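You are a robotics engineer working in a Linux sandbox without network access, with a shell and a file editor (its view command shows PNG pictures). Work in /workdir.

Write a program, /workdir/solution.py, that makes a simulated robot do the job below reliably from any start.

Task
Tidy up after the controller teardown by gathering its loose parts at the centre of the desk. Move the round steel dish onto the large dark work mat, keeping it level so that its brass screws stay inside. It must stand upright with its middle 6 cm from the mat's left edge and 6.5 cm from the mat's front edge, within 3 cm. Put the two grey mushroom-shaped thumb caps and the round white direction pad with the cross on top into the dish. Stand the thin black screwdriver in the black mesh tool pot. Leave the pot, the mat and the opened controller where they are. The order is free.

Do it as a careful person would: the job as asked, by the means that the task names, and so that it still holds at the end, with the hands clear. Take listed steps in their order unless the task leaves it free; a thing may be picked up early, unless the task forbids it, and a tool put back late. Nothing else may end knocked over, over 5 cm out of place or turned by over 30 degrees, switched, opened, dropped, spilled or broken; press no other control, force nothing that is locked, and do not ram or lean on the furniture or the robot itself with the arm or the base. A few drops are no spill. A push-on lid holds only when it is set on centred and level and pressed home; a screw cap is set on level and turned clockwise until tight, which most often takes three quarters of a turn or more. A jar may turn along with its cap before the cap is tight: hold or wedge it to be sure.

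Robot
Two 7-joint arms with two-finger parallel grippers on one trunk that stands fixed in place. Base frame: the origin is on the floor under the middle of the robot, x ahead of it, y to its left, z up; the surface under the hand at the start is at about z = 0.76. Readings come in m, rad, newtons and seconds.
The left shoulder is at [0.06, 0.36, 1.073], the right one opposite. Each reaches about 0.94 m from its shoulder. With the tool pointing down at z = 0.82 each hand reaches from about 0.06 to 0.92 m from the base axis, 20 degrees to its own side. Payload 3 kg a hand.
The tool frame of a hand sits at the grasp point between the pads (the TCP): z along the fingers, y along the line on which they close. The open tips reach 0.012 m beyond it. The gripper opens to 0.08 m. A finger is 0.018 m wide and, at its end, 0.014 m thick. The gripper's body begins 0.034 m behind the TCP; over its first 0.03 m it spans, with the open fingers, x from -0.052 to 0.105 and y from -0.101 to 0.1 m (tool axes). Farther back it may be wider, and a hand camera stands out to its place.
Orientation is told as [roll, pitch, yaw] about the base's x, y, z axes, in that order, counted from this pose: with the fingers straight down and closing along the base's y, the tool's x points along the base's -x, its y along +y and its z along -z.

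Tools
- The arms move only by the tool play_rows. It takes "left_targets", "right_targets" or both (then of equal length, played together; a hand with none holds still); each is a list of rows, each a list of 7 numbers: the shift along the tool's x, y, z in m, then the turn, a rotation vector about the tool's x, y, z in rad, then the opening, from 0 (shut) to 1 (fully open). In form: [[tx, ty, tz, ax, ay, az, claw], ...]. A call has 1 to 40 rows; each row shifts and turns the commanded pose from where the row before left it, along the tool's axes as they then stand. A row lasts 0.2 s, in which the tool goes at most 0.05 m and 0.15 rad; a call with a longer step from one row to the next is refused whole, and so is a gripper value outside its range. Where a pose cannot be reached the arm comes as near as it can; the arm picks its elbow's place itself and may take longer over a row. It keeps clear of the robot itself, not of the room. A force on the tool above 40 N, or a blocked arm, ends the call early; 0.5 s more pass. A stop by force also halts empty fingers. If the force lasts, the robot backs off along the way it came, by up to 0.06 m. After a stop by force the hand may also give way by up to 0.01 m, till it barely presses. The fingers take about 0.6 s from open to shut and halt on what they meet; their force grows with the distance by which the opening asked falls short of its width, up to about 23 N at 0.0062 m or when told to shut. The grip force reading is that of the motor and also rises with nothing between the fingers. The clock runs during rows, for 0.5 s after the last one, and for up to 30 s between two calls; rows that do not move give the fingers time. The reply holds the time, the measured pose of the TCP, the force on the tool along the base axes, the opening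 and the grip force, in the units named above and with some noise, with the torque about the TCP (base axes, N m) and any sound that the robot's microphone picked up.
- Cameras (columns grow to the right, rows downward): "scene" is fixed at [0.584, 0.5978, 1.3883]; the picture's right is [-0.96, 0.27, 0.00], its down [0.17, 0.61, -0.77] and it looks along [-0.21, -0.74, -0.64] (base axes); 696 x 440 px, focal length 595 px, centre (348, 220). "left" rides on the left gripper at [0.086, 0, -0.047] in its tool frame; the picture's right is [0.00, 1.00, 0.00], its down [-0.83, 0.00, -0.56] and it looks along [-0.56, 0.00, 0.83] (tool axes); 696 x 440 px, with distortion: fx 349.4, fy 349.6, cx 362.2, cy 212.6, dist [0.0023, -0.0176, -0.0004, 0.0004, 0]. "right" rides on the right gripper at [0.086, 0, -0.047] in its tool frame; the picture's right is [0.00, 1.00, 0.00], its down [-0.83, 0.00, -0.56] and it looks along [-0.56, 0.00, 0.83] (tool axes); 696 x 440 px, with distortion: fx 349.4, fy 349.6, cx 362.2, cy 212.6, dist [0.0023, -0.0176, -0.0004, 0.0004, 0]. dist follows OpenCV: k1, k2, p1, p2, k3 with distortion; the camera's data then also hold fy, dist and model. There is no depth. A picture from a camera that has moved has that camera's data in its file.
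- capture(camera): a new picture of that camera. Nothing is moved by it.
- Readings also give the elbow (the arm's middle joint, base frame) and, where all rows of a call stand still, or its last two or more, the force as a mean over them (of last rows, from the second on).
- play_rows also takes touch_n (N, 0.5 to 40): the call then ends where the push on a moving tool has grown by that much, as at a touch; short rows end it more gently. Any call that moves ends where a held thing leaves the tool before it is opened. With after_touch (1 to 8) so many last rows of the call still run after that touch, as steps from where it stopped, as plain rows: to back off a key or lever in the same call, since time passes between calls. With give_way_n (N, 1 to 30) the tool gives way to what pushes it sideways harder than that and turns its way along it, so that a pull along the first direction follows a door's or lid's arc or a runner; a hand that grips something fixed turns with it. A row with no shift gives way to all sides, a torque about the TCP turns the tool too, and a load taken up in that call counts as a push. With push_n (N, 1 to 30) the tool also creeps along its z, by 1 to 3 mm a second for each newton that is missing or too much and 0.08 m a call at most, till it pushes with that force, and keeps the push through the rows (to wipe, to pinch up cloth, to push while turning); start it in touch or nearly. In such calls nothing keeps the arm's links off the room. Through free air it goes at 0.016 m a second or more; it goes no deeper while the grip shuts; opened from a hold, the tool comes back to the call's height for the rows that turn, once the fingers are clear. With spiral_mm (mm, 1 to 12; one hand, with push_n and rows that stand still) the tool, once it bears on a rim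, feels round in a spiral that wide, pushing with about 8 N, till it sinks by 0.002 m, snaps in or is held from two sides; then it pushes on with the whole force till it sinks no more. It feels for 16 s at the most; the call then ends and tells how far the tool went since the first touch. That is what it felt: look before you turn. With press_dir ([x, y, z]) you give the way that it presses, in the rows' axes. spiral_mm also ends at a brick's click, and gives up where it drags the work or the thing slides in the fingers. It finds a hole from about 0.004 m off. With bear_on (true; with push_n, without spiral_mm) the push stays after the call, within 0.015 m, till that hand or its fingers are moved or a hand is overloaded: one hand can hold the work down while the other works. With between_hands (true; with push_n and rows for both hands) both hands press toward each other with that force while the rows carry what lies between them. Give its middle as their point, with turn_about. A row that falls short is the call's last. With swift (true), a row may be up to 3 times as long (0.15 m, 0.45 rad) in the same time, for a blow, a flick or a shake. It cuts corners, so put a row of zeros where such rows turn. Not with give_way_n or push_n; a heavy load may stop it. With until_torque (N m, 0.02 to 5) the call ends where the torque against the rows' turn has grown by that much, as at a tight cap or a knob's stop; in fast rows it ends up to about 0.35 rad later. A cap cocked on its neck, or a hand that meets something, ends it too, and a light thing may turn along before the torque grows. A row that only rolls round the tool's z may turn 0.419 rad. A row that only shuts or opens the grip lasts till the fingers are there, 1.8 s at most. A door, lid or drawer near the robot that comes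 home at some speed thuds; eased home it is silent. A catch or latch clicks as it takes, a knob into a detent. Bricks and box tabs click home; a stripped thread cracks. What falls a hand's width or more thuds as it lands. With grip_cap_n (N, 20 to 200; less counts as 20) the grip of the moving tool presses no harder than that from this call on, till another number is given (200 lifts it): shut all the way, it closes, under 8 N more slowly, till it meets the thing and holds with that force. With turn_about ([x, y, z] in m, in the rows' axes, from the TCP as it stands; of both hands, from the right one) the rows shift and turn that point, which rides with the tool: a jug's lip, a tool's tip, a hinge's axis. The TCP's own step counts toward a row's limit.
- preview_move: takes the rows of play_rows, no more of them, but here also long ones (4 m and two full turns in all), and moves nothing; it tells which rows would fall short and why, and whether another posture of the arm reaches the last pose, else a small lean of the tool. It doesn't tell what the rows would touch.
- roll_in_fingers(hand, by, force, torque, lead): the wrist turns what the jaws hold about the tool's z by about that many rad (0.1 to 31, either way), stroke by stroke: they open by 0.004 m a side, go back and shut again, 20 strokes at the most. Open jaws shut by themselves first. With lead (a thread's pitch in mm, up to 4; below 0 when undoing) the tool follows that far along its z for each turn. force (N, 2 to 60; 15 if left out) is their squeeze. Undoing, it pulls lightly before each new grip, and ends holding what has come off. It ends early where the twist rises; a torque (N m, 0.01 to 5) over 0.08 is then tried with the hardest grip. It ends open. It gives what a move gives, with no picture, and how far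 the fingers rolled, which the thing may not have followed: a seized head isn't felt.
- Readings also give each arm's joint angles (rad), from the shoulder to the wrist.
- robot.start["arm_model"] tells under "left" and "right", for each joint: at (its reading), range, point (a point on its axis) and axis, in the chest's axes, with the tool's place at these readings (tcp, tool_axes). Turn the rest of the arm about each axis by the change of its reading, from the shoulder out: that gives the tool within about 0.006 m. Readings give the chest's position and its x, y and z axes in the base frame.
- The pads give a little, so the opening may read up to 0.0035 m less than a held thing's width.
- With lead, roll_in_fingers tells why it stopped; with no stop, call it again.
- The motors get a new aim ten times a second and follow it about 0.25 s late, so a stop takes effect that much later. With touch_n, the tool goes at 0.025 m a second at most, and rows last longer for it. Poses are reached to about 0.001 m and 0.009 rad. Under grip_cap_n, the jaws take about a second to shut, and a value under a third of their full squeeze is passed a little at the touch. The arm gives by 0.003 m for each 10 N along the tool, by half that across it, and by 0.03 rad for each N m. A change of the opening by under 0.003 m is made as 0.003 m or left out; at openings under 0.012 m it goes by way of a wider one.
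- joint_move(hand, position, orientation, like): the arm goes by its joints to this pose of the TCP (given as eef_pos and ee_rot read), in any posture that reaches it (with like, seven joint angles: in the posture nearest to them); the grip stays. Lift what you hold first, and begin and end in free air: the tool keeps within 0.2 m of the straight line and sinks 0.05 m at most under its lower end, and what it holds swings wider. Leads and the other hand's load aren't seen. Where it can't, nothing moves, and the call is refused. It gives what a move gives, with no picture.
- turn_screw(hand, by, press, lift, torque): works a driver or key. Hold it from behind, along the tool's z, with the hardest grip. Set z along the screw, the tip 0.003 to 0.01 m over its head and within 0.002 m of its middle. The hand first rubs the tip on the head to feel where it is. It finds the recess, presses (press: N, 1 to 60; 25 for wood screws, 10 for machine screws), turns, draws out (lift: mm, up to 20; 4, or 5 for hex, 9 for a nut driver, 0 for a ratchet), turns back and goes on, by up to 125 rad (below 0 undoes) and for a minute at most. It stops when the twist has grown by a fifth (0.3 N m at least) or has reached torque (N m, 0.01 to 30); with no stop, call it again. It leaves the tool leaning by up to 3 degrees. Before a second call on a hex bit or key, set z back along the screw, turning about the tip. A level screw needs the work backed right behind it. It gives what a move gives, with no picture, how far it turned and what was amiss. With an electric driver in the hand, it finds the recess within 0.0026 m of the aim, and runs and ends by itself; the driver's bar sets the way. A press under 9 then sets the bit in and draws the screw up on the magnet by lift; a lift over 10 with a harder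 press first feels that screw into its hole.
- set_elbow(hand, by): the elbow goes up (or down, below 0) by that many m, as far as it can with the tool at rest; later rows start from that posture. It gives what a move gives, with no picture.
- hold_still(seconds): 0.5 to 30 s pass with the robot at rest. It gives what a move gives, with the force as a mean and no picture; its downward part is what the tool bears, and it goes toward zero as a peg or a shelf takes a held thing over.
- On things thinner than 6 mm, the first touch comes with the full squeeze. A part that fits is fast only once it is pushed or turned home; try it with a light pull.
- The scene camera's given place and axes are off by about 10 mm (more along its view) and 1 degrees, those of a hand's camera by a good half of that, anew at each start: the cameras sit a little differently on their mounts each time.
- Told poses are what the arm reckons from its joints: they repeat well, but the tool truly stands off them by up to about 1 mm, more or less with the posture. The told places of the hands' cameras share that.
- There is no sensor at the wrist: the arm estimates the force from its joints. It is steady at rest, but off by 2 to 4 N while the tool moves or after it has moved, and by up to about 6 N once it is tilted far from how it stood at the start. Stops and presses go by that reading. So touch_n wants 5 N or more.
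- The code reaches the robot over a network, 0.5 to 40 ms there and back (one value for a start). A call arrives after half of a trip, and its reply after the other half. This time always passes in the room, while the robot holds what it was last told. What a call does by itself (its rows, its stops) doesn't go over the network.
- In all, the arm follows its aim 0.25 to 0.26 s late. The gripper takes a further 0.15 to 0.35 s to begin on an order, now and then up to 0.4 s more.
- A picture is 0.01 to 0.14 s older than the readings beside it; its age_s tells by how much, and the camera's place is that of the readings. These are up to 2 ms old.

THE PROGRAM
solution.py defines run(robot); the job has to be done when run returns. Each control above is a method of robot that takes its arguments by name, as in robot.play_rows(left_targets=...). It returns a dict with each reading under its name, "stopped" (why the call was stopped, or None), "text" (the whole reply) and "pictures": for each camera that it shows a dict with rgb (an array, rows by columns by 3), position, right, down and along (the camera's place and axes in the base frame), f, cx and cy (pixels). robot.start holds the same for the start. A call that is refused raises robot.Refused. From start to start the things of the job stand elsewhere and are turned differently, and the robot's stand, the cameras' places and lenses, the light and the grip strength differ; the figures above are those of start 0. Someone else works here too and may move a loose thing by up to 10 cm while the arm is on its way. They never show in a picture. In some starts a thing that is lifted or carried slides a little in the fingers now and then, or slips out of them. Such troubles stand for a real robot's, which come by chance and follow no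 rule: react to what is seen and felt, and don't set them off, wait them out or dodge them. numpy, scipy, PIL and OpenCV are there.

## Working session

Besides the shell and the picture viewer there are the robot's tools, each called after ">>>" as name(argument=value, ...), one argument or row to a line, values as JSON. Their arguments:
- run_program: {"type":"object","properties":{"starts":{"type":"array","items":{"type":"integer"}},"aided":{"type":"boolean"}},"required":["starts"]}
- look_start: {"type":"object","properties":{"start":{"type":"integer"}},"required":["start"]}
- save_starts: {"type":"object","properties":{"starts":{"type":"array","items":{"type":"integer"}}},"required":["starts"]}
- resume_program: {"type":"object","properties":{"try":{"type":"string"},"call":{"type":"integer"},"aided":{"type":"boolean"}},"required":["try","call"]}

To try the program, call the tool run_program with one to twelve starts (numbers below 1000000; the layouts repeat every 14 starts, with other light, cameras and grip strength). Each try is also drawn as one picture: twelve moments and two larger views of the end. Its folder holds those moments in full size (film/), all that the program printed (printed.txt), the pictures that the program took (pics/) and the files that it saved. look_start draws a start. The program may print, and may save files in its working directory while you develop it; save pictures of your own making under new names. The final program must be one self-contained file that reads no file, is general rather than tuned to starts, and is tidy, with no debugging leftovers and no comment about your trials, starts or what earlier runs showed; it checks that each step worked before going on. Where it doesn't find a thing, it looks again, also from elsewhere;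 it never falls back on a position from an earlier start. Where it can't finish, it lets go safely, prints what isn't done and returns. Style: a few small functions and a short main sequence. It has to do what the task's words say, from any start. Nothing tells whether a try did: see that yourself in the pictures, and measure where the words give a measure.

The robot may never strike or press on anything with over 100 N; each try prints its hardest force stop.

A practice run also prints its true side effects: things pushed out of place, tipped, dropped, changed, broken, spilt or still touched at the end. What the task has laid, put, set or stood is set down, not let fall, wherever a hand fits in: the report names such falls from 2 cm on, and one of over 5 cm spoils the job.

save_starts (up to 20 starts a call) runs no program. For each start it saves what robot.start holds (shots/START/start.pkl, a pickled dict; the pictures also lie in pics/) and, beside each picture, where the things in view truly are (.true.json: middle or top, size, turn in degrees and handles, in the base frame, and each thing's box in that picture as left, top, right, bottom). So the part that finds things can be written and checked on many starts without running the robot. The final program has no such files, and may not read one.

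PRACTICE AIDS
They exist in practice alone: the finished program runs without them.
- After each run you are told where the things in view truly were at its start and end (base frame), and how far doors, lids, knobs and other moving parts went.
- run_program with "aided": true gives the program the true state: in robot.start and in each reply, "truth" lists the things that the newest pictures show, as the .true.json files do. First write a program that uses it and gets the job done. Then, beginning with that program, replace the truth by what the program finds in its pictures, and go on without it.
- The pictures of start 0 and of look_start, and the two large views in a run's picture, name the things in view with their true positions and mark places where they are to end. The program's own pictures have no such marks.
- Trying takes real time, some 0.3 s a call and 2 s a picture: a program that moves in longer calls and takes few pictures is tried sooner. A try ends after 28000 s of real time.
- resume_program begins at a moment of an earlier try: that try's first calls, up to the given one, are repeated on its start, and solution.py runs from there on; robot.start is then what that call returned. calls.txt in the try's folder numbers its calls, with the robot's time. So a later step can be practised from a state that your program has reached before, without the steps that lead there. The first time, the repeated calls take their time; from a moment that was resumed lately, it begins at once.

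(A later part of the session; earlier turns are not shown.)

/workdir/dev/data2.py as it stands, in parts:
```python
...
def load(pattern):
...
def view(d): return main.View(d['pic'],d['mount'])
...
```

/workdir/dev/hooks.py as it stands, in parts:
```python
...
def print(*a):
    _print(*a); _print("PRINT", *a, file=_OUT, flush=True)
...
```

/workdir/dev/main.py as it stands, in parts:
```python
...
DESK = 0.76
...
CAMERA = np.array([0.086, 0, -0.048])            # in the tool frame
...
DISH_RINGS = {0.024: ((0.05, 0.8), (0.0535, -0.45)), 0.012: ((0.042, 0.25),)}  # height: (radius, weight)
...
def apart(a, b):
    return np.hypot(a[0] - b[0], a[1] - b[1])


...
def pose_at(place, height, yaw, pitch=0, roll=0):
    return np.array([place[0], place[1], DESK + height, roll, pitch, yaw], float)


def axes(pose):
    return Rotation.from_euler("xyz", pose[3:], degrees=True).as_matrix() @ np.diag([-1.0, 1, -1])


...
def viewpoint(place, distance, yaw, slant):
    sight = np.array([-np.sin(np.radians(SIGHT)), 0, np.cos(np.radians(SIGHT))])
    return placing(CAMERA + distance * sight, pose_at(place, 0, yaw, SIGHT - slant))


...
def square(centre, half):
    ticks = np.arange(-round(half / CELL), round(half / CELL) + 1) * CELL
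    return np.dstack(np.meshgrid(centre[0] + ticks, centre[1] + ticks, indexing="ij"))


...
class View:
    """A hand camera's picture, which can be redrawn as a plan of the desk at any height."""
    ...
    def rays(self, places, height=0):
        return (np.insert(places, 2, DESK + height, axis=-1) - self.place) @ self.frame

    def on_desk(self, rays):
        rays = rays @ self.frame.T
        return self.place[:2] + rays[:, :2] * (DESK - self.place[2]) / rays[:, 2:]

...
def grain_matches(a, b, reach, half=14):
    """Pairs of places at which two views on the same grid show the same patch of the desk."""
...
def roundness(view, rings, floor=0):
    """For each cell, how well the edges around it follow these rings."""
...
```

View /workdir/dev/g.png

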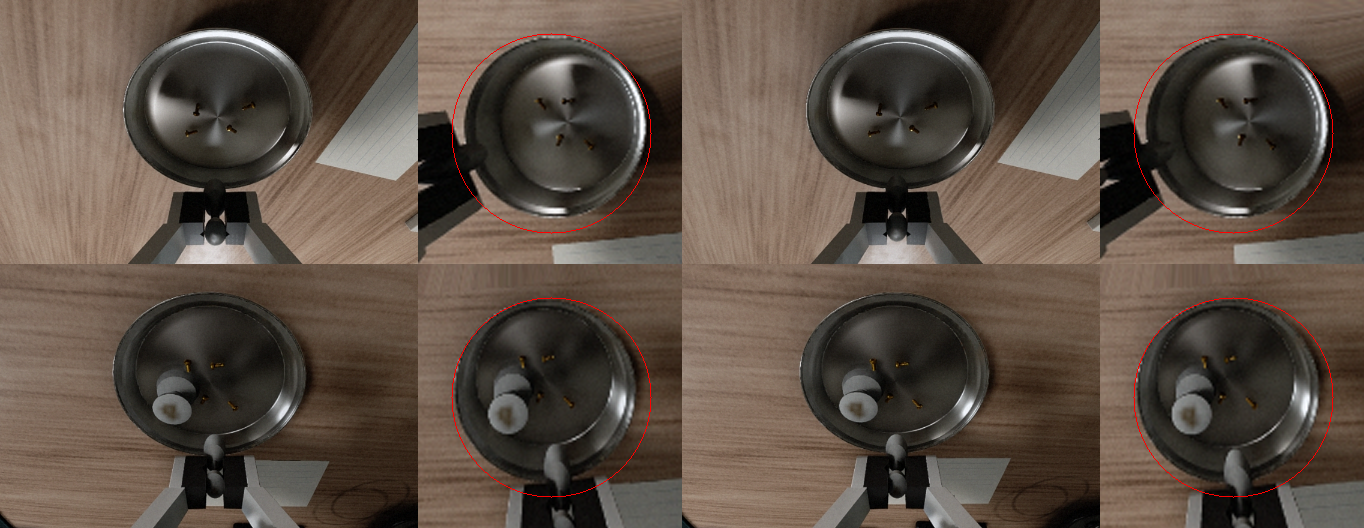

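```bash
cd /workdir && grep -h -o "stopped in row . (left hand): the force on the tool passed" runs/011_*/out.txt | cut -c1-17; cd dev; cat > t_cal2.py <<'EOF'
from data2 import *
from main import *
np.set_printoptions(precision=1,suppress=True,linewidth=200)
def hover_fit(ds,mount):
    out=[]
    for d in ds:
        c=d['truth']['dish']['centre']; v=View(d['pic'],mount); v.grid=square(c,0.075); best=(0,)
        for dh in np.arange(-0.016,0.0161,0.002):
            s=roundness(v,DISH_RINGS,c[2]-0.772+dh); k=np.unravel_index(s.argmax(),s.shape)
            if s.max()>best[0]: best=(s.max(),dh*1000,*((v.grid[k]-c[:2])*1000))
        out.append(best[1:])
    return np.median(out,0)
if __name__=='__main__':
  for run in sorted(glob.glob('/workdir/runs/009_*')+glob.glob('/workdir/runs/011_*')):
    D=list(load(run.split('/')[-1])); ds=[d for d in D if d['tag'].endswith('drop_off_part/close_in')][:2]
    M={d['hand']:d['mount'] for d in D}
    V=[View(d['pic'],M['left']) for d in D if d['hand']=='left' and d['tag'].endswith('survey')]
    for v in V: v.grid=square((0.48,0.2),0.27)
    n=[len(list(grain_matches(a,b,4))) for a,b in itertools.combinations(V,2)]
    print(run[-11:],M['left']*1000,M['right']*1000,n,hover_fit(ds,M['left']))
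EOF
python3 t_cal2.py
```

```text
stopped in row 3 
stopped in row 2 
stopped in row 2 
stopped in row 2 
009_start20 [ 0.6 -3.5 -2.1  4.2 -0.7 -9. ] [ -3.7   2.2 -12.1  -3.2   4.9   8.7] [409, 371, 385] [2.  0.5 0. ]
009_start21 [ 1.2 -1.  -2.6  0.9  3.6 -3.8] [-0.4  0.2  0.9  9.   6.7 -5.2] [444, 389, 439] [ 2. -2.  1.]
009_start22 [ 6.2  0.3 -0.5 -2.6  2.5  6.6] [  1.4   2.7   3.8  -0.5  15.  -17.1] [544, 420, 516] [-4.   2.  -1.5]
009_start23 [-5.  -2.  -9.4 -1.7  5.9  0.5] [ -0.8   4.7   0.3 -12.2   9.3  -3. ] [462, 378, 439] [ 0.  -1.5 -0.5]
009_start24 [ 2.2  0.7  3.3 -5.9 -2.6 -6.5] [-0.3 -3.2  1.2 -0.2 -6.7  6.8] [447, 323, 428] [-2.   1.  -0.5]
009_start25 [ 8.5  2.  -5.4  2.3  1.6  4.3] [  1.1  -0.4   9.5 -10.   18.7 -10.6] [468, 418, 482] [ 0.  -0.5  0.5]
009_start26 [-0.7 -0.4 -2.9  4.5  5.5 -5.9] [-0.6 -1.2 -1.1  2.2 -3.7 -2.2] [408, 358, 386] [2. 0. 1.]
009_start27 [ 4.  -0.5  7.8  2.7  3.9  0.3] [ -4.7  -4.4   2.1  -2.1   1.8 -10.3] [439, 343, 411] [-4.   2.5 -1.5]
011_start28 [  2.7   1.6   5.6  -8.2  -2.4 -16.8] [ -0.1  -1.4   4.6  -7.8   3.3 -15.2] [509, 432, 497] [ 0.  -0.5  0. ]
011_start29 [ -0.3  -2.3   1.  -10.4   8.7  -0.6] [  2.9  -3.9   2.4   6.6 -11.3   3.9] [470, 389, 470] [-2.  1.  0.]
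011_start30 [ 5.3  3.2  9.1  0.5 -6.6 10. ] [ 2.3  2.9 -2.7  1.   0.8 -4.9] [445, 354, 437] [-2.   0.5  0. ]
011_start31 [-1.5 -1.9  7.6  1.8 13.1 -7.6] [-3.7  5.1  2.2  2.5 -9.4  9.7] [472, 405, 489] [-2.   0.5  0.5]
011_start32 [  4.1  -0.5   3.1 -12.    4.8   3.1] [-2.2  2.   6.2 -5.6 -7.1  9.4] [432, 353, 434] [-4.  0.  0.]
011_start33 [-1.   2.   3.3  2.7  1.4 -5.8] [ 5.1 -3.7 -2.3 -3.1 -4.1  8.8] [469, 413, 481] [0.  0.5 0. ]
011_start34 [ -3.7  -1.6   2.5  -9.3  29.  -15.4] [-0.1 -2.  -0.6 -4.3  4.3 -8.2] [403, 377, 385] [-8.  -1.  -2.5]
011_start35 [  1.4  -0.1   5.   -2.1 -21.9  13.9] [-1.6 -0.2 -3.8  4.5 -3.  -6.8] [406, 360, 423] [ 2.  -0.5  2. ]
011_start36 [ 1.1 -5.8  7.2  6.3 -3.3  6.5] [ 2.6  1.1  1.7 -1.1 -6.6 -3.5] [509, 398, 494] [-2.   0.5  0.5]
011_start37 [-5.8 -2.9  2.4  2.   9.9  4.7] [-2.6 -7.3  3.4 -7.2 15.6 -5.4] [433, 361, 405] [3.  0.  0.5]
011_start38 [-6.4  5.2  2.2  2.7 -3.8 -1.3] [-1.4 -1.7 11.9 -2.9  2.4  4.6] [444, 331, 424] [-2.   1.   0.5]
011_start39 [  0.3  -5.8 -13.8  -0.5  -2.6   4. ] [ 1.3 -3.7  7.4 -8.5  4.1  5.7] [476, 420, 471] [ 4.  -0.5  0. ]
```

```bash
cd /workdir/dev; cat > t_cal3.py <<'EOF'
from t_cal2 import *
for run in ['011_start34','011_start32','011_start39','009_start22','009_start27','011_start33','009_start23','011_start28']:
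    D=list(load(run)); M={d['hand']:d['mount'] for d in D}
    S=[d for d in D if d['hand']=='left' and d['tag'].endswith('survey')]
    V=[View(d['pic'],M['left']) for d in S]
    for v in V: v.grid=square((0.48,0.2),0.27)
    res=[]
    for a,b in itertools.combinations(V,2):
        P=np.array(list(grain_matches(a,b,4))); g=(P[:,1]-P[:,0])*1000; res.append(np.median(np.hypot(*g.T)).round(2))
    p=S[0]['pic']
    print(run,[d['pic'].get('age_s') for d in S],res,p['f'],p.get('fy'),p['cx'],p['cy'],list(p['dist']))
print(p.keys())
EOF
python3 t_cal3.py
```

```text
011_start34 [0.102, 0.123, 0.109] [np.float64(0.53), np.float64(0.72), np.float64(0.46)] 349.4 349.6 362.2 212.6 [np.float64(0.0023), np.float64(-0.0176), np.float64(-0.0004), np.float64(0.0004), np.float64(0.0)]
011_start32 [0.02, 0.026, 0.044] [np.float64(0.38), np.float64(0.25), np.float64(0.26)] 349.4 349.6 362.2 212.6 [np.float64(0.0023), np.float64(-0.0176), np.float64(-0.0004), np.float64(0.0004), np.float64(0.0)]
011_start39 [0.038, 0.047, 0.055] [np.float64(0.58), np.float64(0.38), np.float64(0.57)] 349.4 349.6 362.2 212.6 [np.float64(0.0023), np.float64(-0.0176), np.float64(-0.0004), np.float64(0.0004), np.float64(0.0)]
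009_start22 [0.02, 0.033, 0.019] [np.float64(0.38), np.float64(0.13), np.float64(0.33)] 349.4 349.6 362.2 212.6 [np.float64(0.0023), np.float64(-0.0176), np.float64(-0.0004), np.float64(0.0004), np.float64(0.0)]
009_start27 [0.028, 0.047, 0.046] [np.float64(0.35), np.float64(0.31), np.float64(0.18)] 349.4 349.6 362.2 212.6 [np.float64(0.0023), np.float64(-0.0176), np.float64(-0.0004), np.float64(0.0004), np.float64(0.0)]
011_start33 [0.042, 0.028, 0.024] [np.float64(0.19), np.float64(0.13), np.float64(0.21)] 349.4 349.6 362.2 212.6 [np.float64(0.0023), np.float64(-0.0176), np.float64(-0.0004), np.float64(0.0004), np.float64(0.0)]
009_start23 [0.122, 0.132, 0.126] [np.float64(0.54), np.float64(0.23), np.float64(0.52)] 349.4 349.6 362.2 212.6 [np.float64(0.0023), np.float64(-0.0176), np.float64(-0.0004), np.float64(0.0004), np.float64(0.0)]
011_start28 [0.027, 0.039, 0.032] [np.float64(0.47), np.float64(0.39), np.float64(0.51)] 349.4 349.6 362.2 212.6 [np.float64(0.0023), np.float64(-0.0176), np.float64(-0.0004), np.float64(0.0004), np.float64(0.0)]
dict_keys(['position', 'right', 'down', 'along', 'f', 'cx', 'cy', 'fy', 'dist', 'model', 'age_s', 'rgb'])
```

```bash
cd /workdir/dev; cat > t_cal4.py <<'EOF'
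from t_cal2 import *
class V2(View):
    def remount(self,m):
        super().remount(m[:6]); self.m=np.r_[m,np.zeros(12-len(m))]
        if not hasattr(self,'p0'): self.p0=self.picture
        p=dict(self.p0); m=self.m
        p['f']=p['f']*(1+m[6]); p['fy']=p['fy']*(1+m[6]+m[10]); p['dist']=np.array(p['dist'])+[m[7],m[11],0,0,0]; p['cx']+=m[8]*349; p['cy']+=m[9]*349; self.picture=p
    def pixels(self,places):
        r=self.rays(places); p=self.picture
        return cv2.projectPoints(r,np.zeros(3),np.zeros(3),self.K(),np.float64(p['dist']))[0]
    def K(self): p=self.picture; return np.array([[p['f'],0,p['cx']],[0,p['fy'],p['cy']],[0,0,1.]])
    def back(self,px): return self.on_desk(np.insert(cv2.undistortPoints(px,self.K(),np.float64(self.picture['dist']))[:,0],2,1,axis=1))
def cal(S,m0,free,spot):
    V=[V2(d['pic'],m0) for d in S]
    for v in V: v.grid=square(spot,0.27)
    pairs=[]
    for a,b in itertools.combinations(V,2):
        P=np.array(list(grain_matches(a,b,4))); pairs.append((a,a.pixels(P[:,0]),b,b.pixels(P[:,1])))
    out=[]
    for fr in free:
        def full(x):
            m=np.zeros(12); m[:6]=x[:6]; m[list(fr)]=x[6:]; return m
        def misfit(x):
            m=full(x)
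            for v in V: v.remount(m)
            return np.concatenate([*[(a.back(pa)-b.back(pb)).ravel() for a,pa,b,pb in pairs],0.1*m[:3],0.05*m[3:6],0.02*m[6:]])
        r=least_squares(misfit,np.r_[m0,np.zeros(len(fr))],loss='cauchy',f_scale=0.0005)
        out.append((full(r.x),np.median(np.hypot(*r.fun[:-12].reshape(-1,2).T))*1000))
    return out
if __name__=='__main__':
  import t_cal2; t_cal2.View=V2
  for run in ['011_start34','011_start32','011_start39','009_start22','009_start27','011_start33','009_start23','011_start28']:
    D=list(load(run)); ds=[d for d in D if d['tag'].endswith('drop_off_part/close_in')][:1]
    S=[d for d in D if d['hand']=='left' and d['tag'].endswith('survey')]
    print(run)
    for m,res in cal(S,S[0]['mount'],[(),(6,),(6,7),(6,7,8,9),(6,7,8,9,10,11)],(0.48,0.2)):
        print('  ',m*1000,round(res,2),hover_fit(ds,m))
EOF
python3 t_cal4.py
```

```text
011_start34
   [ -3.7  -1.6   2.5  -9.3  29.  -15.4   0.    0.    0.    0.    0.    0. ] 0.56 [-8. -1. -2.]
   [ -3.8  -1.4   2.8  -9.1  29.2 -15.6  -2.2   0.    0.    0.    0.    0. ] 0.56 [-8. -1. -2.]
   [ -3.6  -1.6   5.1 -10.1  28.5 -14.5 -11.1  -9.5   0.    0.    0.    0. ] 0.54 [-10.   0.  -4.]
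   [ -3.1  -1.7   2.7 -26.5  33.4 -16.4  -2.5 -22.1   5.9  16.7   0.    0. ] 0.45 [-8.  0. -3.]
   [ -3.3  -0.9   1.4 -33.6  33.9 -16.5   4.3 -35.6   5.8  26.5  -2.6  15.1] 0.43 [-8.  0. -3.]
011_start32
   [  4.1  -0.4   3.1 -11.9   4.6   3.3   0.    0.    0.    0.    0.    0. ] 0.32 [-4.  0.  0.]
   [  4.   -0.7   1.6 -12.4   4.9   2.9   5.7   0.    0.    0.    0.    0. ] 0.32 [-4.  0.  0.]
   [  4.1  -0.7   1.2 -12.    4.8   3.    7.9   2.9   0.    0.    0.    0. ] 0.32 [-4.  0.  0.]
   [  3.2  -0.9  -0.3 -24.    1.3   3.2  13.5 -10.   -6.2  11.8   0.    0. ] 0.21 [-2. -1.  1.]
   [  3.2  -1.3   0.3 -22.    1.4   3.1  10.2 -12.   -6.2   8.3   1.    2.2] 0.19 [-4. -1.  0.]
011_start39
   [  0.3  -5.8 -13.8  -0.4  -2.6   3.9   0.    0.    0.    0.    0.    0. ] 0.53 [4. 0. 1.]
   [  0.1  -5.3 -11.2   0.6  -2.1   3.4 -11.4   0.    0.    0.    0.    0. ] 0.49 [4. 0. 0.]
   [  0.   -5.7  -9.3  -1.3  -1.8   3.2 -20.5 -14.4   0.    0.    0.    0. ] 0.45 [4. 0. 0.]
   [  0.4  -5.2 -11.   18.9  -0.8   3.7 -26.5   8.6   2.3 -19.8   0.    0. ] 0.35 [6. 0. 1.]
   [  0.5  -3.8 -13.2  13.   -1.1   3.8 -16.2  16.3   2.2  -9.9  -2.8  -9.1] 0.32 [6. 1. 0.]
009_start22
   [ 6.2  0.3 -0.4 -2.7  2.5  6.6  0.   0.   0.   0.   0.   0. ] 0.3 [-4.  2. -2.]
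   [ 6.2  0.2 -0.8 -2.8  2.5  6.6  2.   0.   0.   0.   0.   0. ] 0.31 [-4.  2. -2.]
   [ 6.2  0.2 -0.9 -2.7  2.5  6.6  2.8  1.   0.   0.   0.   0. ] 0.31 [-4.  2. -2.]
   [ 6.3  0.1 -0.8 -6.7  3.3  6.5  3.8 -3.   1.2  4.   0.   0. ] 0.29 [-4.  2. -2.]
   [ 6.3  0.5 -1.3 -8.3  3.3  6.5  6.8 -0.3  1.1  6.9 -0.9 -2.9] 0.28 [-4.  2. -2.]
009_start27
   [ 4.  -0.5  7.8  2.7  3.9  0.4  0.   0.   0.   0.   0.   0. ] 0.27 [-4.  2. -2.]
   [ 3.9 -0.8  7.3  2.4  4.2 -0.2  4.6  0.   0.   0.   0.   0. ] 0.27 [-4.  2. -2.]
   [ 3.9 -0.7  6.6  2.7  4.1  0.   7.5  3.7  0.   0.   0.   0. ] 0.27 [-4.  1. -1.]
   [ 3.6 -0.7  5.8 -1.8 -1.3  1.4  9.4 -0.2 -6.2  4.5  0.   0. ] 0.2 [-4.  1. -1.]
   [ 3.6 -0.9  5.9 -0.4 -1.3  1.3  9.1  4.7 -6.3  2.7  0.4 -4.7] 0.19 [-4.  1. -1.]
011_start33
   [-1.   2.   3.3  2.7  1.3 -5.8  0.   0.   0.   0.   0.   0. ] 0.15 [0. 0. 0.]
   [-1.   2.   3.2  2.7  1.3 -5.8  0.5  0.   0.   0.   0.   0. ] 0.15 [0. 0. 0.]
   [-1.   2.   3.3  2.6  1.3 -5.8  0.1 -0.6  0.   0.   0.   0. ] 0.16 [0. 0. 0.]
   [-1.2  2.2  3.4  8.   0.4 -5.5 -3.9  3.6 -1.4 -5.5  0.   0. ] 0.12 [0. 0. 0.]
   [-1.1  2.5  2.9  6.1  0.4 -5.5 -1.5  1.9 -1.3 -2.5 -0.9  1.5] 0.11 [0. 0. 0.]
009_start23
   [-5.  -2.  -9.5 -1.7  5.8  0.6  0.   0.   0.   0.   0.   0. ] 0.43 [ 0. -2.  0.]
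   [-5.  -2.4 -9.9 -2.2  5.9  0.5  5.6  0.   0.   0.   0.   0. ] 0.42 [ 0. -2.  1.]
   [-4.9 -2.5 -9.  -3.   5.8  0.6  1.7 -6.3  0.   0.   0.   0. ] 0.4 [ 0. -2.  1.]
   [-4.7 -2.4 -9.3 -2.4  7.1  0.2  1.7 -5.   1.9 -0.5  0.   0. ] 0.39 [ 0. -1.  0.]
   [-4.7 -2.9 -8.6  0.2  6.9  0.4 -1.7 -5.3  1.9 -4.7  1.2  0.7] 0.39 [ 0. -2.  1.]
011_start28
   [  2.6   1.7   5.5  -8.1  -2.4 -16.8   0.    0.    0.    0.    0.    0. ] 0.47 [ 0. -1.  0.]
   [  2.6   1.5   4.6  -8.4  -2.3 -16.9   3.    0.    0.    0.    0.    0. ] 0.48 [ 0. -1.  0.]
   [  2.6   1.6   4.2  -8.   -2.3 -17.    5.    3.4   0.    0.    0.    0. ] 0.47 [ 0. -1.  0.]
   [  1.7   1.5   4.6  -7.6  -7.  -15.    4.    1.5  -7.   -0.8   0.    0. ] 0.39 [ 0. -1.  0.]
   [  1.8   0.8   5.7  -4.   -7.1 -14.6  -0.7   3.4  -7.   -6.6   1.8  -1.4] 0.38 [ 0. -2.  0.]
```

```bash
cd /workdir/dev; cat > t_design.py <<'EOF'
from data2 import *
from main import *
np.set_printoptions(precision=1,suppress=True,linewidth=200)
CAM=np.array([[0,1,0],[-0.829,0,-0.559],[-0.559,0,0.829]]).T
def cam(pose,m=np.zeros(6),e=np.zeros(6)):
    A=axes(pose)@Rotation.from_rotvec(e[3:]).as_matrix(); F=A@CAM; p=pose[:3]+e[:3]+A@CAMERA
    return p+F@m[:3],F@Rotation.from_rotvec(m[3:]).as_matrix()
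def hit(c,rays,h=0):
    r=rays@c[1].T; return c[0][:2]+r[:,:2]*(DESK+h-c[0][2])/r[:,2:]
def rays(c,P): return (np.insert(P,2,DESK,axis=1)-c[0])@c[1]
def seen(r): return (r[:,2]>0)&(abs(r[:,0]/r[:,2])<0.9)&(r[:,1]/r[:,2]>-0.56)&(r[:,1]/r[:,2]<0.22)
G=square((0.48,0.2),0.27)[::20,::20].reshape(-1,2); G=G[(G[:,0]>0.3)&(G[:,0]<0.66)]
def sim(design,n=40,reg=(0.1,0.05)):
    rng=np.random.default_rng(0); poses=[viewpoint((0.48+dx,0.2+dy),d,yaw,sl) for dx,dy,d,yaw,sl in design]; E=[];Z=[]
    for _ in range(n):
        m=np.r_[rng.normal(0,[.003,.003,.006]),rng.normal(0,.008,3)]
        C=[cam(p,m,np.r_[rng.normal(0,.0004,3),rng.normal(0,.0012,3)]) for p in poses]; R=[rays(c,G) for c in C]; S=[seen(r) for r in R]
        def f(x):
            H=[hit(cam(p,x),r) for p,r in zip(poses,R)]
            return np.concatenate([1.4*(H[i]-H[j])[S[i]&S[j]].ravel() for i,j in itertools.combinations(range(len(C)),2)]+[reg[0]*x[:3],reg[1]*x[3:]])
        x=least_squares(f,np.zeros(6)).x; Z.append((x-m)*1000); e=[]
        for pose,P in ((viewpoint((0.5,0),.27,0,15),[[.5,0]]),(pose_at((.5,0),.08,0),[[.5,0]]),(pose_at((.525,0),.05,0),[[.5,0]])):
            P=np.array(P); e.append(np.hypot(*(hit(cam(pose,x),rays(cam(pose,m),P))-P)[0])*1000)
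        E.append(e)
    print(design,'\n    mount sd',np.std(Z,0),'err rms',np.sqrt(np.mean(np.square(E),0)),'shared',[int((S[i]&S[j]).sum()) for i,j in itertools.combinations(range(len(C)),2)],'tcp z',[round(p[2]-DESK,2) for p in poses])
sim([(0,0,.33,55,28),(0,0,.38,0,6),(0,0,.33,-55,28)])
sim([(0,0,.33,55,28),(0,0,.38,0,6),(0,0,.33,-55,28)],reg=(1,0.5))
sim([(0,0,.27,55,28),(0,0,.42,0,6),(0,0,.27,-55,28)])
sim([(0,0,.33,55,28),(0,.12,.36,0,6),(0,-.12,.36,0,6),(0,0,.33,-55,28)])
sim([(0,0,.33,55,28),(0,.15,.33,0,6),(0,-.15,.33,0,6),(0,0,.33,-55,28)])
sim([(0,0,.33,65,15),(0,.15,.33,0,6),(0,-.15,.33,0,6),(0,0,.33,-65,15)])
sim([(0,0,.28,70,15),(0,.13,.35,0,6),(0,-.13,.35,0,6),(0,0,.28,-70,15)])
sim([(0,0,.28,80,10),(0,.13,.35,0,6),(0,-.13,.35,0,6),(0,0,.28,-80,10)])
sim([(0,0,.28,80,25),(0,.13,.35,0,6),(0,-.13,.35,0,6),(0,0,.28,-80,25)])
sim([(0,0,.28,80,25),(0,.13,.35,0,6),(0,-.13,.35,0,6),(0,0,.28,-80,25)],reg=(1,0.5))
sim([(0,0,.28,80,25),(0,.13,.35,0,6),(0,-.13,.35,0,6)])
EOF
python3 t_design.py
```

```text
[(0, 0, 0.33, 55, 28), (0, 0, 0.38, 0, 6), (0, 0, 0.33, -55, 28)] 
    mount sd [ 2.5  1.6  4.9  2.7  9.7 11.7] err rms [0.7 1.9 2.1] shared [271, 206, 273] tcp z [np.float64(0.25), np.float64(0.31), np.float64(0.25)]
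[(0, 0, 0.33, 55, 28), (0, 0, 0.38, 0, 6), (0, 0, 0.33, -55, 28)] 
    mount sd [ 2.1  1.4  3.9  2.5  8.5 10.2] err rms [0.6 1.6 1.8] shared [271, 206, 273] tcp z [np.float64(0.25), np.float64(0.31), np.float64(0.25)]
[(0, 0, 0.27, 55, 28), (0, 0, 0.42, 0, 6), (0, 0, 0.27, -55, 28)] 
    mount sd [1.3 1.2 1.2 3.5 6.  7. ] err rms [0.5 1.  1.2] shared [246, 150, 245] tcp z [np.float64(0.2), np.float64(0.35), np.float64(0.2)]
[(0, 0, 0.33, 55, 28), (0, 0.12, 0.36, 0, 6), (0, -0.12, 0.36, 0, 6), (0, 0, 0.33, -55, 28)] 
    mount sd [0.8 0.7 1.1 1.3 2.  2.9] err rms [0.6 0.9 0.9] shared [250, 220, 195, 272, 220, 251] tcp z [np.float64(0.25), np.float64(0.29), np.float64(0.29), np.float64(0.25)]
[(0, 0, 0.33, 55, 28), (0, 0.15, 0.33, 0, 6), (0, -0.15, 0.33, 0, 6), (0, 0, 0.33, -55, 28)] 
    mount sd [0.6 0.5 0.8 1.  1.5 2.3] err rms [0.5 0.7 0.7] shared [207, 168, 195, 168, 169, 208] tcp z [np.float64(0.25), np.float64(0.26), np.float64(0.26), np.float64(0.25)]
[(0, 0, 0.33, 65, 15), (0, 0.15, 0.33, 0, 6), (0, -0.15, 0.33, 0, 6), (0, 0, 0.33, -65, 15)] 
    mount sd [0.8 0.6 0.8 1.2 2.  2.5] err rms [0.5 0.8 0.8] shared [171, 152, 175, 168, 152, 171] tcp z [np.float64(0.26), np.float64(0.26), np.float64(0.26), np.float64(0.26)]
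[(0, 0, 0.28, 70, 15), (0, 0.13, 0.35, 0, 6), (0, -0.13, 0.35, 0, 6), (0, 0, 0.28, -70, 15)] 
    mount sd [0.9 1.2 1.  3.6 2.4 2.9] err rms [0.5 1.  1.2] shared [152, 147, 144, 224, 148, 152] tcp z [np.float64(0.21), np.float64(0.28), np.float64(0.28), np.float64(0.21)]
[(0, 0, 0.28, 80, 10), (0, 0.13, 0.35, 0, 6), (0, -0.13, 0.35, 0, 6), (0, 0, 0.28, -80, 10)] 
    mount sd [0.8 1.3 1.  3.8 2.3 2.9] err rms [0.5 1.  1.2] shared [140, 140, 156, 224, 140, 140] tcp z [np.float64(0.21), np.float64(0.28), np.float64(0.28), np.float64(0.21)]
[(0, 0, 0.28, 80, 25), (0, 0.13, 0.35, 0, 6), (0, -0.13, 0.35, 0, 6), (0, 0, 0.28, -80, 25)] 
    mount sd [0.8 1.  1.  2.9 2.3 2.8] err rms [0.5 0.9 1. ] shared [161, 157, 163, 224, 157, 161] tcp z [np.float64(0.21), np.float64(0.28), np.float64(0.28), np.float64(0.21)]
[(0, 0, 0.28, 80, 25), (0, 0.13, 0.35, 0, 6), (0, -0.13, 0.35, 0, 6), (0, 0, 0.28, -80, 25)] 
    mount sd [0.8 1.  1.  2.8 2.3 2.8] err rms [0.5 0.9 1. ] shared [161, 157, 163, 224, 157, 161] tcp z [np.float64(0.21), np.float64(0.28), np.float64(0.28), np.float64(0.21)]
[(0, 0, 0.28, 80, 25), (0, 0.13, 0.35, 0, 6), (0, -0.13, 0.35, 0, 6)] 
    mount sd [0.5 0.7 1.2 1.6 1.4 2.9] err rms [0.6 0.7 0.7] shared [162, 166, 241] tcp z [np.float64(0.21), np.float64(0.28), np.float64(0.28)]
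```

```bash
cd /workdir && cat > solution.py <<'EOF'
import numpy as np
def run(robot):
    rng = np.random.default_rng(0)
    def P(rows, **k): return robot.play_rows(left_targets=rows, **k)
    import itertools
    r = robot.start
    print(r['left_eef_pos'])
    first = True
    for z, mode in ((0.7735, 'two'), (0.7735, 'one'), (0.775, 'two'), (0.7765, 'two')):
        out = []
        for k in range(8):
            cap = min((t for t in r['truth'] if 'thumb cap' in t['name']), key=lambda t: np.hypot(*np.subtract(t['centre'], r['left_eef_pos'])[:2]))
            if not first:
                yaw = r['left_ee_rot'][2]; c, s = np.cos(yaw), np.sin(yaw)
                d = np.r_[np.array(cap['centre'][:2]) + rng.normal(0, 0.001, 2), z] - r['left_eef_pos']
                r = P([[-(c * d[0] + s * d[1]), -s * d[0] + c * d[1], -d[2], 0, 0, 0, 0.525]] + [[0] * 6 + [0.525]])
            first = False
            z0 = r['left_eef_pos'][2]
            r = P([[0] * 6 + [w / 0.08] for w in ((0.03, 0, 0) if mode == 'two' else (0, 0))], grip_cap_n=20)
            out.append((z0, r['left_grip_width'], 'STOP' if r['stopped'] else ''))
            r = P([[0] * 6 + [0.525]] * 2)
        print(z, mode, ' '.join(f'{a:.4f}/{b * 1000:.0f}{c}' for a, b, c in out), cap['centre'], cap['tilt'], cap['size'])
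EOF
```

```text
(no output)
```

>>> resume_program(
  try="011_start37",
  call=46,
  aided=true,
)

```text
start 37: the program ran to its end; ended at 220 s after 95 calls; force stops 11, the hardest at 40 N; side effects: none; picture: runs/012_start37/film.png
truly, at the start (base frame, m): screw dish middle [0.524, 0.196, 0.772], turned -178.0 degrees; black work mat top [0.693, -0.01, 0.763], turned -90.0 degrees; black precision screwdriver middle [0.697, -0.187, 0.769], turned 161.0 degrees; tool pot middle [0.543, -0.345, 0.809], turned 44.0 degrees; white direction pad middle [0.375, -0.151, 0.764], turned 127.0 degrees; used thumb cap middle [0.371, -0.025, 0.77], turned -161.0 degrees; used thumb cap middle [0.512, -0.032, 0.77], turned -72.0 degrees; repair card middle [0.66, 0.33, 0.76], turned -86.0 degrees; foam swab middle [0.712, -0.325, 0.763], turned -8.0 degrees; green thumbstick board middle [0.69, -0.445, 0.772], turned -85.0 degrees; red battery lead middle [0.764, -0.138, 0.794]; white cell pack middle [0.771, 0.252, 0.765], turned -87.0 degrees; silicone heat mat middle [0.688, -0.438, 0.761], turned -88.0 degrees; right trigger middle [0.813, -0.177, 0.8], turned to -0.0 degrees (shut 0.0, open 18.0); soldering station switch middle [0.815, -0.515, 0.833], slid to 0.0 (shut 0.0, open 0.01); grey-faced rumble motor middle [0.739, -0.132, 0.772], turned -86.0 degrees
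truly, at the end (base frame, m): screw dish middle [0.524, 0.196, 0.772], turned -178.0 degrees; black work mat top [0.693, -0.01, 0.763], turned -90.0 degrees; black precision screwdriver middle [0.697, -0.187, 0.769], turned 161.0 degrees; tool pot middle [0.543, -0.345, 0.809], turned 44.0 degrees; white direction pad middle [0.375, -0.151, 0.764], turned 127.0 degrees; used thumb cap middle [0.353, -0.039, 0.77], turned -149.0 degrees; used thumb cap middle [0.53, 0.179, 0.785], turned -115.0 degrees; grey-faced rumble motor middle [0.739, -0.132, 0.772], turned -86.0 degrees; pouch battery middle [0.747, -0.105, 0.773], turned -62.0 degrees; work mat middle [0.753, -0.103, 0.761], turned -90.0 degrees; silver-faced rumble motor middle [0.761, -0.082, 0.772], turned -94.0 degrees; red battery lead middle [0.764, -0.138, 0.794]; blue pry tool middle [0.791, 0.02, 0.764], turned -83.0 degrees; inner thumbstick middle [0.791, -0.102, 0.771], turned to 0.0 degrees (shut 0.0, open 22.0); opened game controller middle [0.791, -0.122, 0.792], turned -107.0 degrees
truly, parts that move: right trigger turns from 0 (shut) to 18 (open) degrees: -0 at the start, -0 to -0 on the way, -0 at the end; soldering station switch slides from 0 (shut) to 10 (open) mm: 0 at the start, 0 to 0 on the way, 0 at the end; inner thumbstick turns from 0 (shut) to 22 (open) degrees: 0 at the start, 0 to 0 on the way, 0 at the end; soldering temperature dial turns from 0 (shut) to 250 (open) degrees: 130 at the start, 130 to 130 on the way, 130 at the end; parts scale tare button slides from 0 (shut) to 2 (open) mm: -0 at the start, -0 to -0 on the way, -0 at the end; left trigger turns from 0 (shut) to 18 (open) degrees: -0 at the start, -0 to -0 on the way, -0 at the end
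[0.371, -0.0257, 0.7737]
0.7735 two 0.7737/9STOP 0.7734/10 0.7735/10 0.7735/10 0.7734/9 0.7724/10 0.7731/10STOP 0.7743/9 [0.367, -0.028, 0.77] 0 [0.025, 0.025, 0.02]
0.7735 one 0.7738/9 0.7729/10 0.7733/10 0.7737/10 0.7737/10STOP 0.7740/10 0.7728/10 0.7734/10 [0.36, -0.036, 0.77] 0 [0.025, 0.025, 0.02]
0.775 two 0.7748/9 0.7745/9 0.7755/9STOP 0.7752/9 0.7745/9 0.7748/9STOP 0.7751/9 0.7755/9 [0.36, -0.036, 0.77] 0 [0.025, 0.025, 0.02]
0.7765 two 0.7767/9STOP 0.7764/9STOP 0.7765/9 0.7764/8STOP 0.7761/9 0.7762/9STOP 0.7767/9STOP 0.7758/9 [0.354, -0.037, 0.77] 0 [0.025, 0.025, 0.02]
```

```bash
cd /workdir && cat > solution.py <<'EOF'
import numpy as np
def run(robot):
    rng = np.random.default_rng(0)
    def P(rows, **k): return robot.play_rows(left_targets=rows, **k)
    r = robot.start
    home = np.array(r['left_eef_pos'])
    for z, ws, cap_n in ((0.7745, (0.03, 0.026, 0.022, 0.018, 0.014, 0.010, 0.006, 0), 20), (0.7745, (0.03, 0.005, 0.005), 20), (0.7745, (0.012, 0, 0), 20), (0.7745, (0, 0), 200), (0.7745, (0.026, 0.02, 0.014, 0.007, 0.007), 200)):
        out = []
        for k in range(10):
            cap = min((t for t in r['truth'] if 'thumb cap' in t['name']), key=lambda t: np.hypot(*np.subtract(t['centre'], r['left_eef_pos'])[:2]))
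            yaw = r['left_ee_rot'][2]; c, s = np.cos(yaw), np.sin(yaw)
            d = np.r_[np.array(cap['centre'][:2]) + rng.normal(0, 0.001, 2), z] - r['left_eef_pos']
            r = P([[-(c * d[0] + s * d[1]), -s * d[0] + c * d[1], -d[2], 0, 0, 0, 0.525]] + [[0] * 6 + [0.525]])
            t = r['time']
            r = P([[0] * 6 + [w / 0.08] for w in ws], grip_cap_n=cap_n)
            out.append(f"{r['left_grip_width'] * 1000:.0f}/{r['left_gripper_force']:.0f}" + ('STOP' + r['stopped'][15:17] if r['stopped'] else ''))
            t = r['time'] - t
            r = P([[0] * 6 + [0.525]] * 2)
        print(ws, cap_n, ' '.join(out), round(t, 1), cap['tilt'], cap['size'])
EOF
```

```text
(no output)
```

>>> resume_program(
  try="011_start37",
  call=46,
  aided=true,
)

```text
start 37: the program crashed; ended at 127 s after 28 calls; force stops 1, the hardest at 40 N; side effects: thumb cap on the floor; thumb cap was dropped, not set down; picture: runs/013_start37/film.png
truly, at the start (base frame, m): screw dish middle [0.524, 0.196, 0.772], turned -178.0 degrees; black work mat top [0.693, -0.01, 0.763], turned -90.0 degrees; black precision screwdriver middle [0.697, -0.187, 0.769], turned 161.0 degrees; tool pot middle [0.543, -0.345, 0.809], turned 44.0 degrees; white direction pad middle [0.375, -0.151, 0.764], turned 127.0 degrees; used thumb cap middle [0.371, -0.025, 0.77], turned -161.0 degrees; used thumb cap middle [0.512, -0.032, 0.77], turned -72.0 degrees; repair card middle [0.66, 0.33, 0.76], turned -86.0 degrees; foam swab middle [0.712, -0.325, 0.763], turned -8.0 degrees; green thumbstick board middle [0.69, -0.445, 0.772], turned -85.0 degrees; red battery lead middle [0.764, -0.138, 0.794]; white cell pack middle [0.771, 0.252, 0.765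], turned -87.0 degrees; silicone heat mat middle [0.688, -0.438, 0.761], turned -88.0 degrees; right trigger middle [0.813, -0.177, 0.8], turned to -0.0 degrees (shut 0.0, open 18.0); soldering station switch middle [0.815, -0.515, 0.833], slid to 0.0 (shut 0.0, open 0.01); grey-faced rumble motor middle [0.739, -0.132, 0.772], turned -86.0 degrees
truly, at the end (base frame, m): screw dish middle [0.524, 0.196, 0.772], turned -178.0 degrees; black work mat top [0.693, -0.01, 0.763], turned -90.0 degrees; black precision screwdriver middle [0.697, -0.187, 0.769], turned 161.0 degrees; tool pot middle [0.543, -0.345, 0.809], turned 44.0 degrees; white direction pad middle [0.375, -0.151, 0.764], turned 127.0 degrees; used thumb cap middle [0.184, -0.323, 0.255], turned 30.0 degrees; used thumb cap middle [0.53, 0.179, 0.785], turned -115.0 degrees; grey-faced rumble motor middle [0.739, -0.132, 0.772], turned -86.0 degrees; pouch battery middle [0.747, -0.105, 0.773], turned -62.0 degrees; work mat middle [0.753, -0.103, 0.761], turned -90.0 degrees; silver-faced rumble motor middle [0.761, -0.082, 0.772], turned -94.0 degrees; blue pry tool middle [0.791, 0.02, 0.764], turned -83.0 degrees; opened game controller middle [0.791, -0.122, 0.792], turned -107.0 degrees
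truly, parts that move: right trigger turns from 0 (shut) to 18 (open) degrees: -0 at the start, -0 to -0 on the way, -0 at the end; soldering station switch slides from 0 (shut) to 10 (open) mm: 0 at the start, 0 to 0 on the way, 0 at the end
Traceback (most recent call last):
  File "solution.py", line 13, in run
    r = P([[-(c * d[0] + s * d[1]), -s * d[0] + c * d[1], -d[2], 0, 0, 0, 0.525]] + [[0] * 6 + [0.525]])
  File "solution.py", line 4, in P
    def P(rows, **k): return robot.play_rows(left_targets=rows, **k)
                             ~~~~~~~~~~~~~~~^^^^^^^^^^^^^^^^^^^^^^^^
Refused: row 1 steps farther than a row can; nothing moved
```

```bash
cd /workdir && tail -4 runs/013_start37/calls.txt; grep -h -E "gripped|grip" runs/006_start0/out.txt 2>/dev/null | head -5 | cut -c1-200; cat > solution.py <<'EOF'
import numpy as np
def run(robot):
    def P(rows, **k): return robot.play_rows(left_targets=rows, **k)
    r = robot.start
    def cap(): return min((t for t in r['truth'] if 'thumb cap' in t['name']), key=lambda t: np.hypot(*np.subtract(t['centre'], r['left_eef_pos'])[:2]))
    for w in (0.026, 0.023, 0.020, 0.017, 0.014, 0.011):
        r = P([[0] * 6 + [w / 0.08]] * 3, grip_cap_n=20)
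        a = (r['left_grip_width'], r['left_gripper_force'], r['left_force'][2], bool(r['stopped']), cap()['centre'], cap()['size'])
        robot.capture(camera='left')
        r = P([[0, 0, -0.005, 0, 0, 0, w / 0.08]] * 3)
        b = (r['left_grip_width'], r['left_gripper_force'], cap()['centre'], cap()['tilt'])
        r = P([[0, 0, 0.005, 0, 0, 0, w / 0.08]] * 3)
        r = P([[0] * 6 + [0.034 / 0.08]] * 2)
        print(w, a, 'lifted', b)
EOF
```

```text
70 120.9 s play_rows
71 121.8 s play_rows
72 125.3 s play_rows
73 126.6 s play_rows
```

>>> resume_program(
  try="011_start37",
  call=46,
  aided=true,
)

```text
start 37: the program ran to its end; ended at 106 s after 30 calls; force stops 2, the hardest at 40 N; side effects: none; picture: runs/014_start37/film.png
truly, at the start (base frame, m): screw dish middle [0.524, 0.196, 0.772], turned -178.0 degrees; black work mat top [0.693, -0.01, 0.763], turned -90.0 degrees; black precision screwdriver middle [0.697, -0.187, 0.769], turned 161.0 degrees; tool pot middle [0.543, -0.345, 0.809], turned 44.0 degrees; white direction pad middle [0.375, -0.151, 0.764], turned 127.0 degrees; used thumb cap middle [0.371, -0.025, 0.77], turned -161.0 degrees; used thumb cap middle [0.512, -0.032, 0.77], turned -72.0 degrees; repair card middle [0.66, 0.33, 0.76], turned -86.0 degrees; foam swab middle [0.712, -0.325, 0.763], turned -8.0 degrees; green thumbstick board middle [0.69, -0.445, 0.772], turned -85.0 degrees; red battery lead middle [0.764, -0.138, 0.794]; white cell pack middle [0.771, 0.252, 0.765], turned -87.0 degrees; silicone heat mat middle [0.688, -0.438, 0.761], turned -88.0 degrees; right trigger middle [0.813, -0.177, 0.8], turned to -0.0 degrees (shut 0.0, open 18.0); soldering station switch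 middle [0.815, -0.515, 0.833], slid to 0.0 (shut 0.0, open 0.01); grey-faced rumble motor middle [0.739, -0.132, 0.772], turned -86.0 degrees
truly, at the end (base frame, m): screw dish middle [0.524, 0.196, 0.772], turned -178.0 degrees; black work mat top [0.693, -0.01, 0.763], turned -90.0 degrees; black precision screwdriver middle [0.697, -0.187, 0.769], turned 161.0 degrees; tool pot middle [0.543, -0.345, 0.809], turned 44.0 degrees; white direction pad middle [0.375, -0.151, 0.764], turned 127.0 degrees; used thumb cap middle [0.368, -0.03, 0.77], turned -147.0 degrees; used thumb cap middle [0.53, 0.179, 0.785], turned -115.0 degrees; grey-faced rumble motor middle [0.739, -0.132, 0.772], turned -86.0 degrees; pouch battery middle [0.747, -0.105, 0.773], turned -62.0 degrees; work mat middle [0.753, -0.103, 0.761], turned -90.0 degrees; silver-faced rumble motor middle [0.761, -0.082, 0.772], turned -94.0 degrees; blue pry tool middle [0.791, 0.02, 0.764], turned -83.0 degrees; opened game controller middle [0.791, -0.122, 0.792], turned -107.0 degrees
truly, parts that move: right trigger turns from 0 (shut) to 18 (open) degrees: -0 at the start, -0 to -0 on the way, -0 at the end; soldering station switch slides from 0 (shut) to 10 (open) mm: 0 at the start, 0 to 0 on the way, 0 at the end
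0.026 (0.0262, 0.0, 0.4, False, [0.371, -0.025, 0.77], [0.025, 0.025, 0.02]) lifted (0.0262, 0.0, [0.371, -0.025, 0.77], 0)
0.023 (0.0231, 0.8, 0.4, False, [0.371, -0.026, 0.77], [0.025, 0.025, 0.02]) lifted (0.0233, 0.1, [0.37, -0.026, 0.785], 0)
0.02 (0.0198, 0.7, 0.9, False, [0.37, -0.026, 0.77], [0.025, 0.025, 0.02]) lifted (0.0198, 0.2, [0.37, -0.026, 0.77], 0)
0.017 (0.0167, 0.0, 2.9, False, [0.369, -0.028, 0.767], [0.025, 0.025, 0.02]) lifted (0.0169, 0.1, [0.37, -0.027, 0.78], 12)
0.014 (0.0251, 0.1, -1.7, True, [0.372, -0.024, 0.77], [0.025, 0.025, 0.02]) lifted (0.0143, 0.5, [0.371, -0.028, 0.778], 13)
0.011 (0.0112, 3.7, 0.8, False, [0.368, -0.031, 0.773], [0.025, 0.025, 0.02]) lifted (0.0112, 3.2, [0.369, -0.031, 0.788], 7)
```

```bash
cd /workdir && ls runs/014_start37/pics | head -20; python3 - <<'EOF'
import glob,cv2,numpy as np,pickle,sys
fs=sorted(glob.glob('/workdir/runs/014_start37/pics/*left.png'))[-6:]
row=np.hstack([cv2.resize(cv2.imread(f)[250:370,290:430],None,fx=1.6,fy=1.6,interpolation=cv2.INTER_CUBIC) for f in fs])
ims=[]
sys.path.insert(0,'dev')
from data2 import *
for d in load('011_start3[0-3]'):
    if d['tag'].endswith('pick_part/close_in'):
        k=min(('pad','cap0','cap1'),key=lambda k:main.apart(d['truth'][k]['centre'],d['pose']))
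        if k!='pad' and len(ims)<6:
            v=view(d); r=v.rays(np.array([d['truth'][k]['centre'][:2]]),0.01)[0]; u,w=int(r[0]/r[2]*349+362),int(r[1]/r[2]*349+212)
            ims.append(cv2.resize(d['pic']['rgb'][w-48:w+48,u-56:u+56,::-1],None,fx=2,fy=2,interpolation=cv2.INTER_CUBIC))
cv2.imwrite('dev/g.png',np.vstack([row,np.hstack(ims)]))
EOF
```

```text
061_left.json
061_left.png
067_left.json
067_left.png
073_left.json
073_left.png
079_left.json
079_left.png
085_left.json
085_left.png
091_left.json
091_left.png
```

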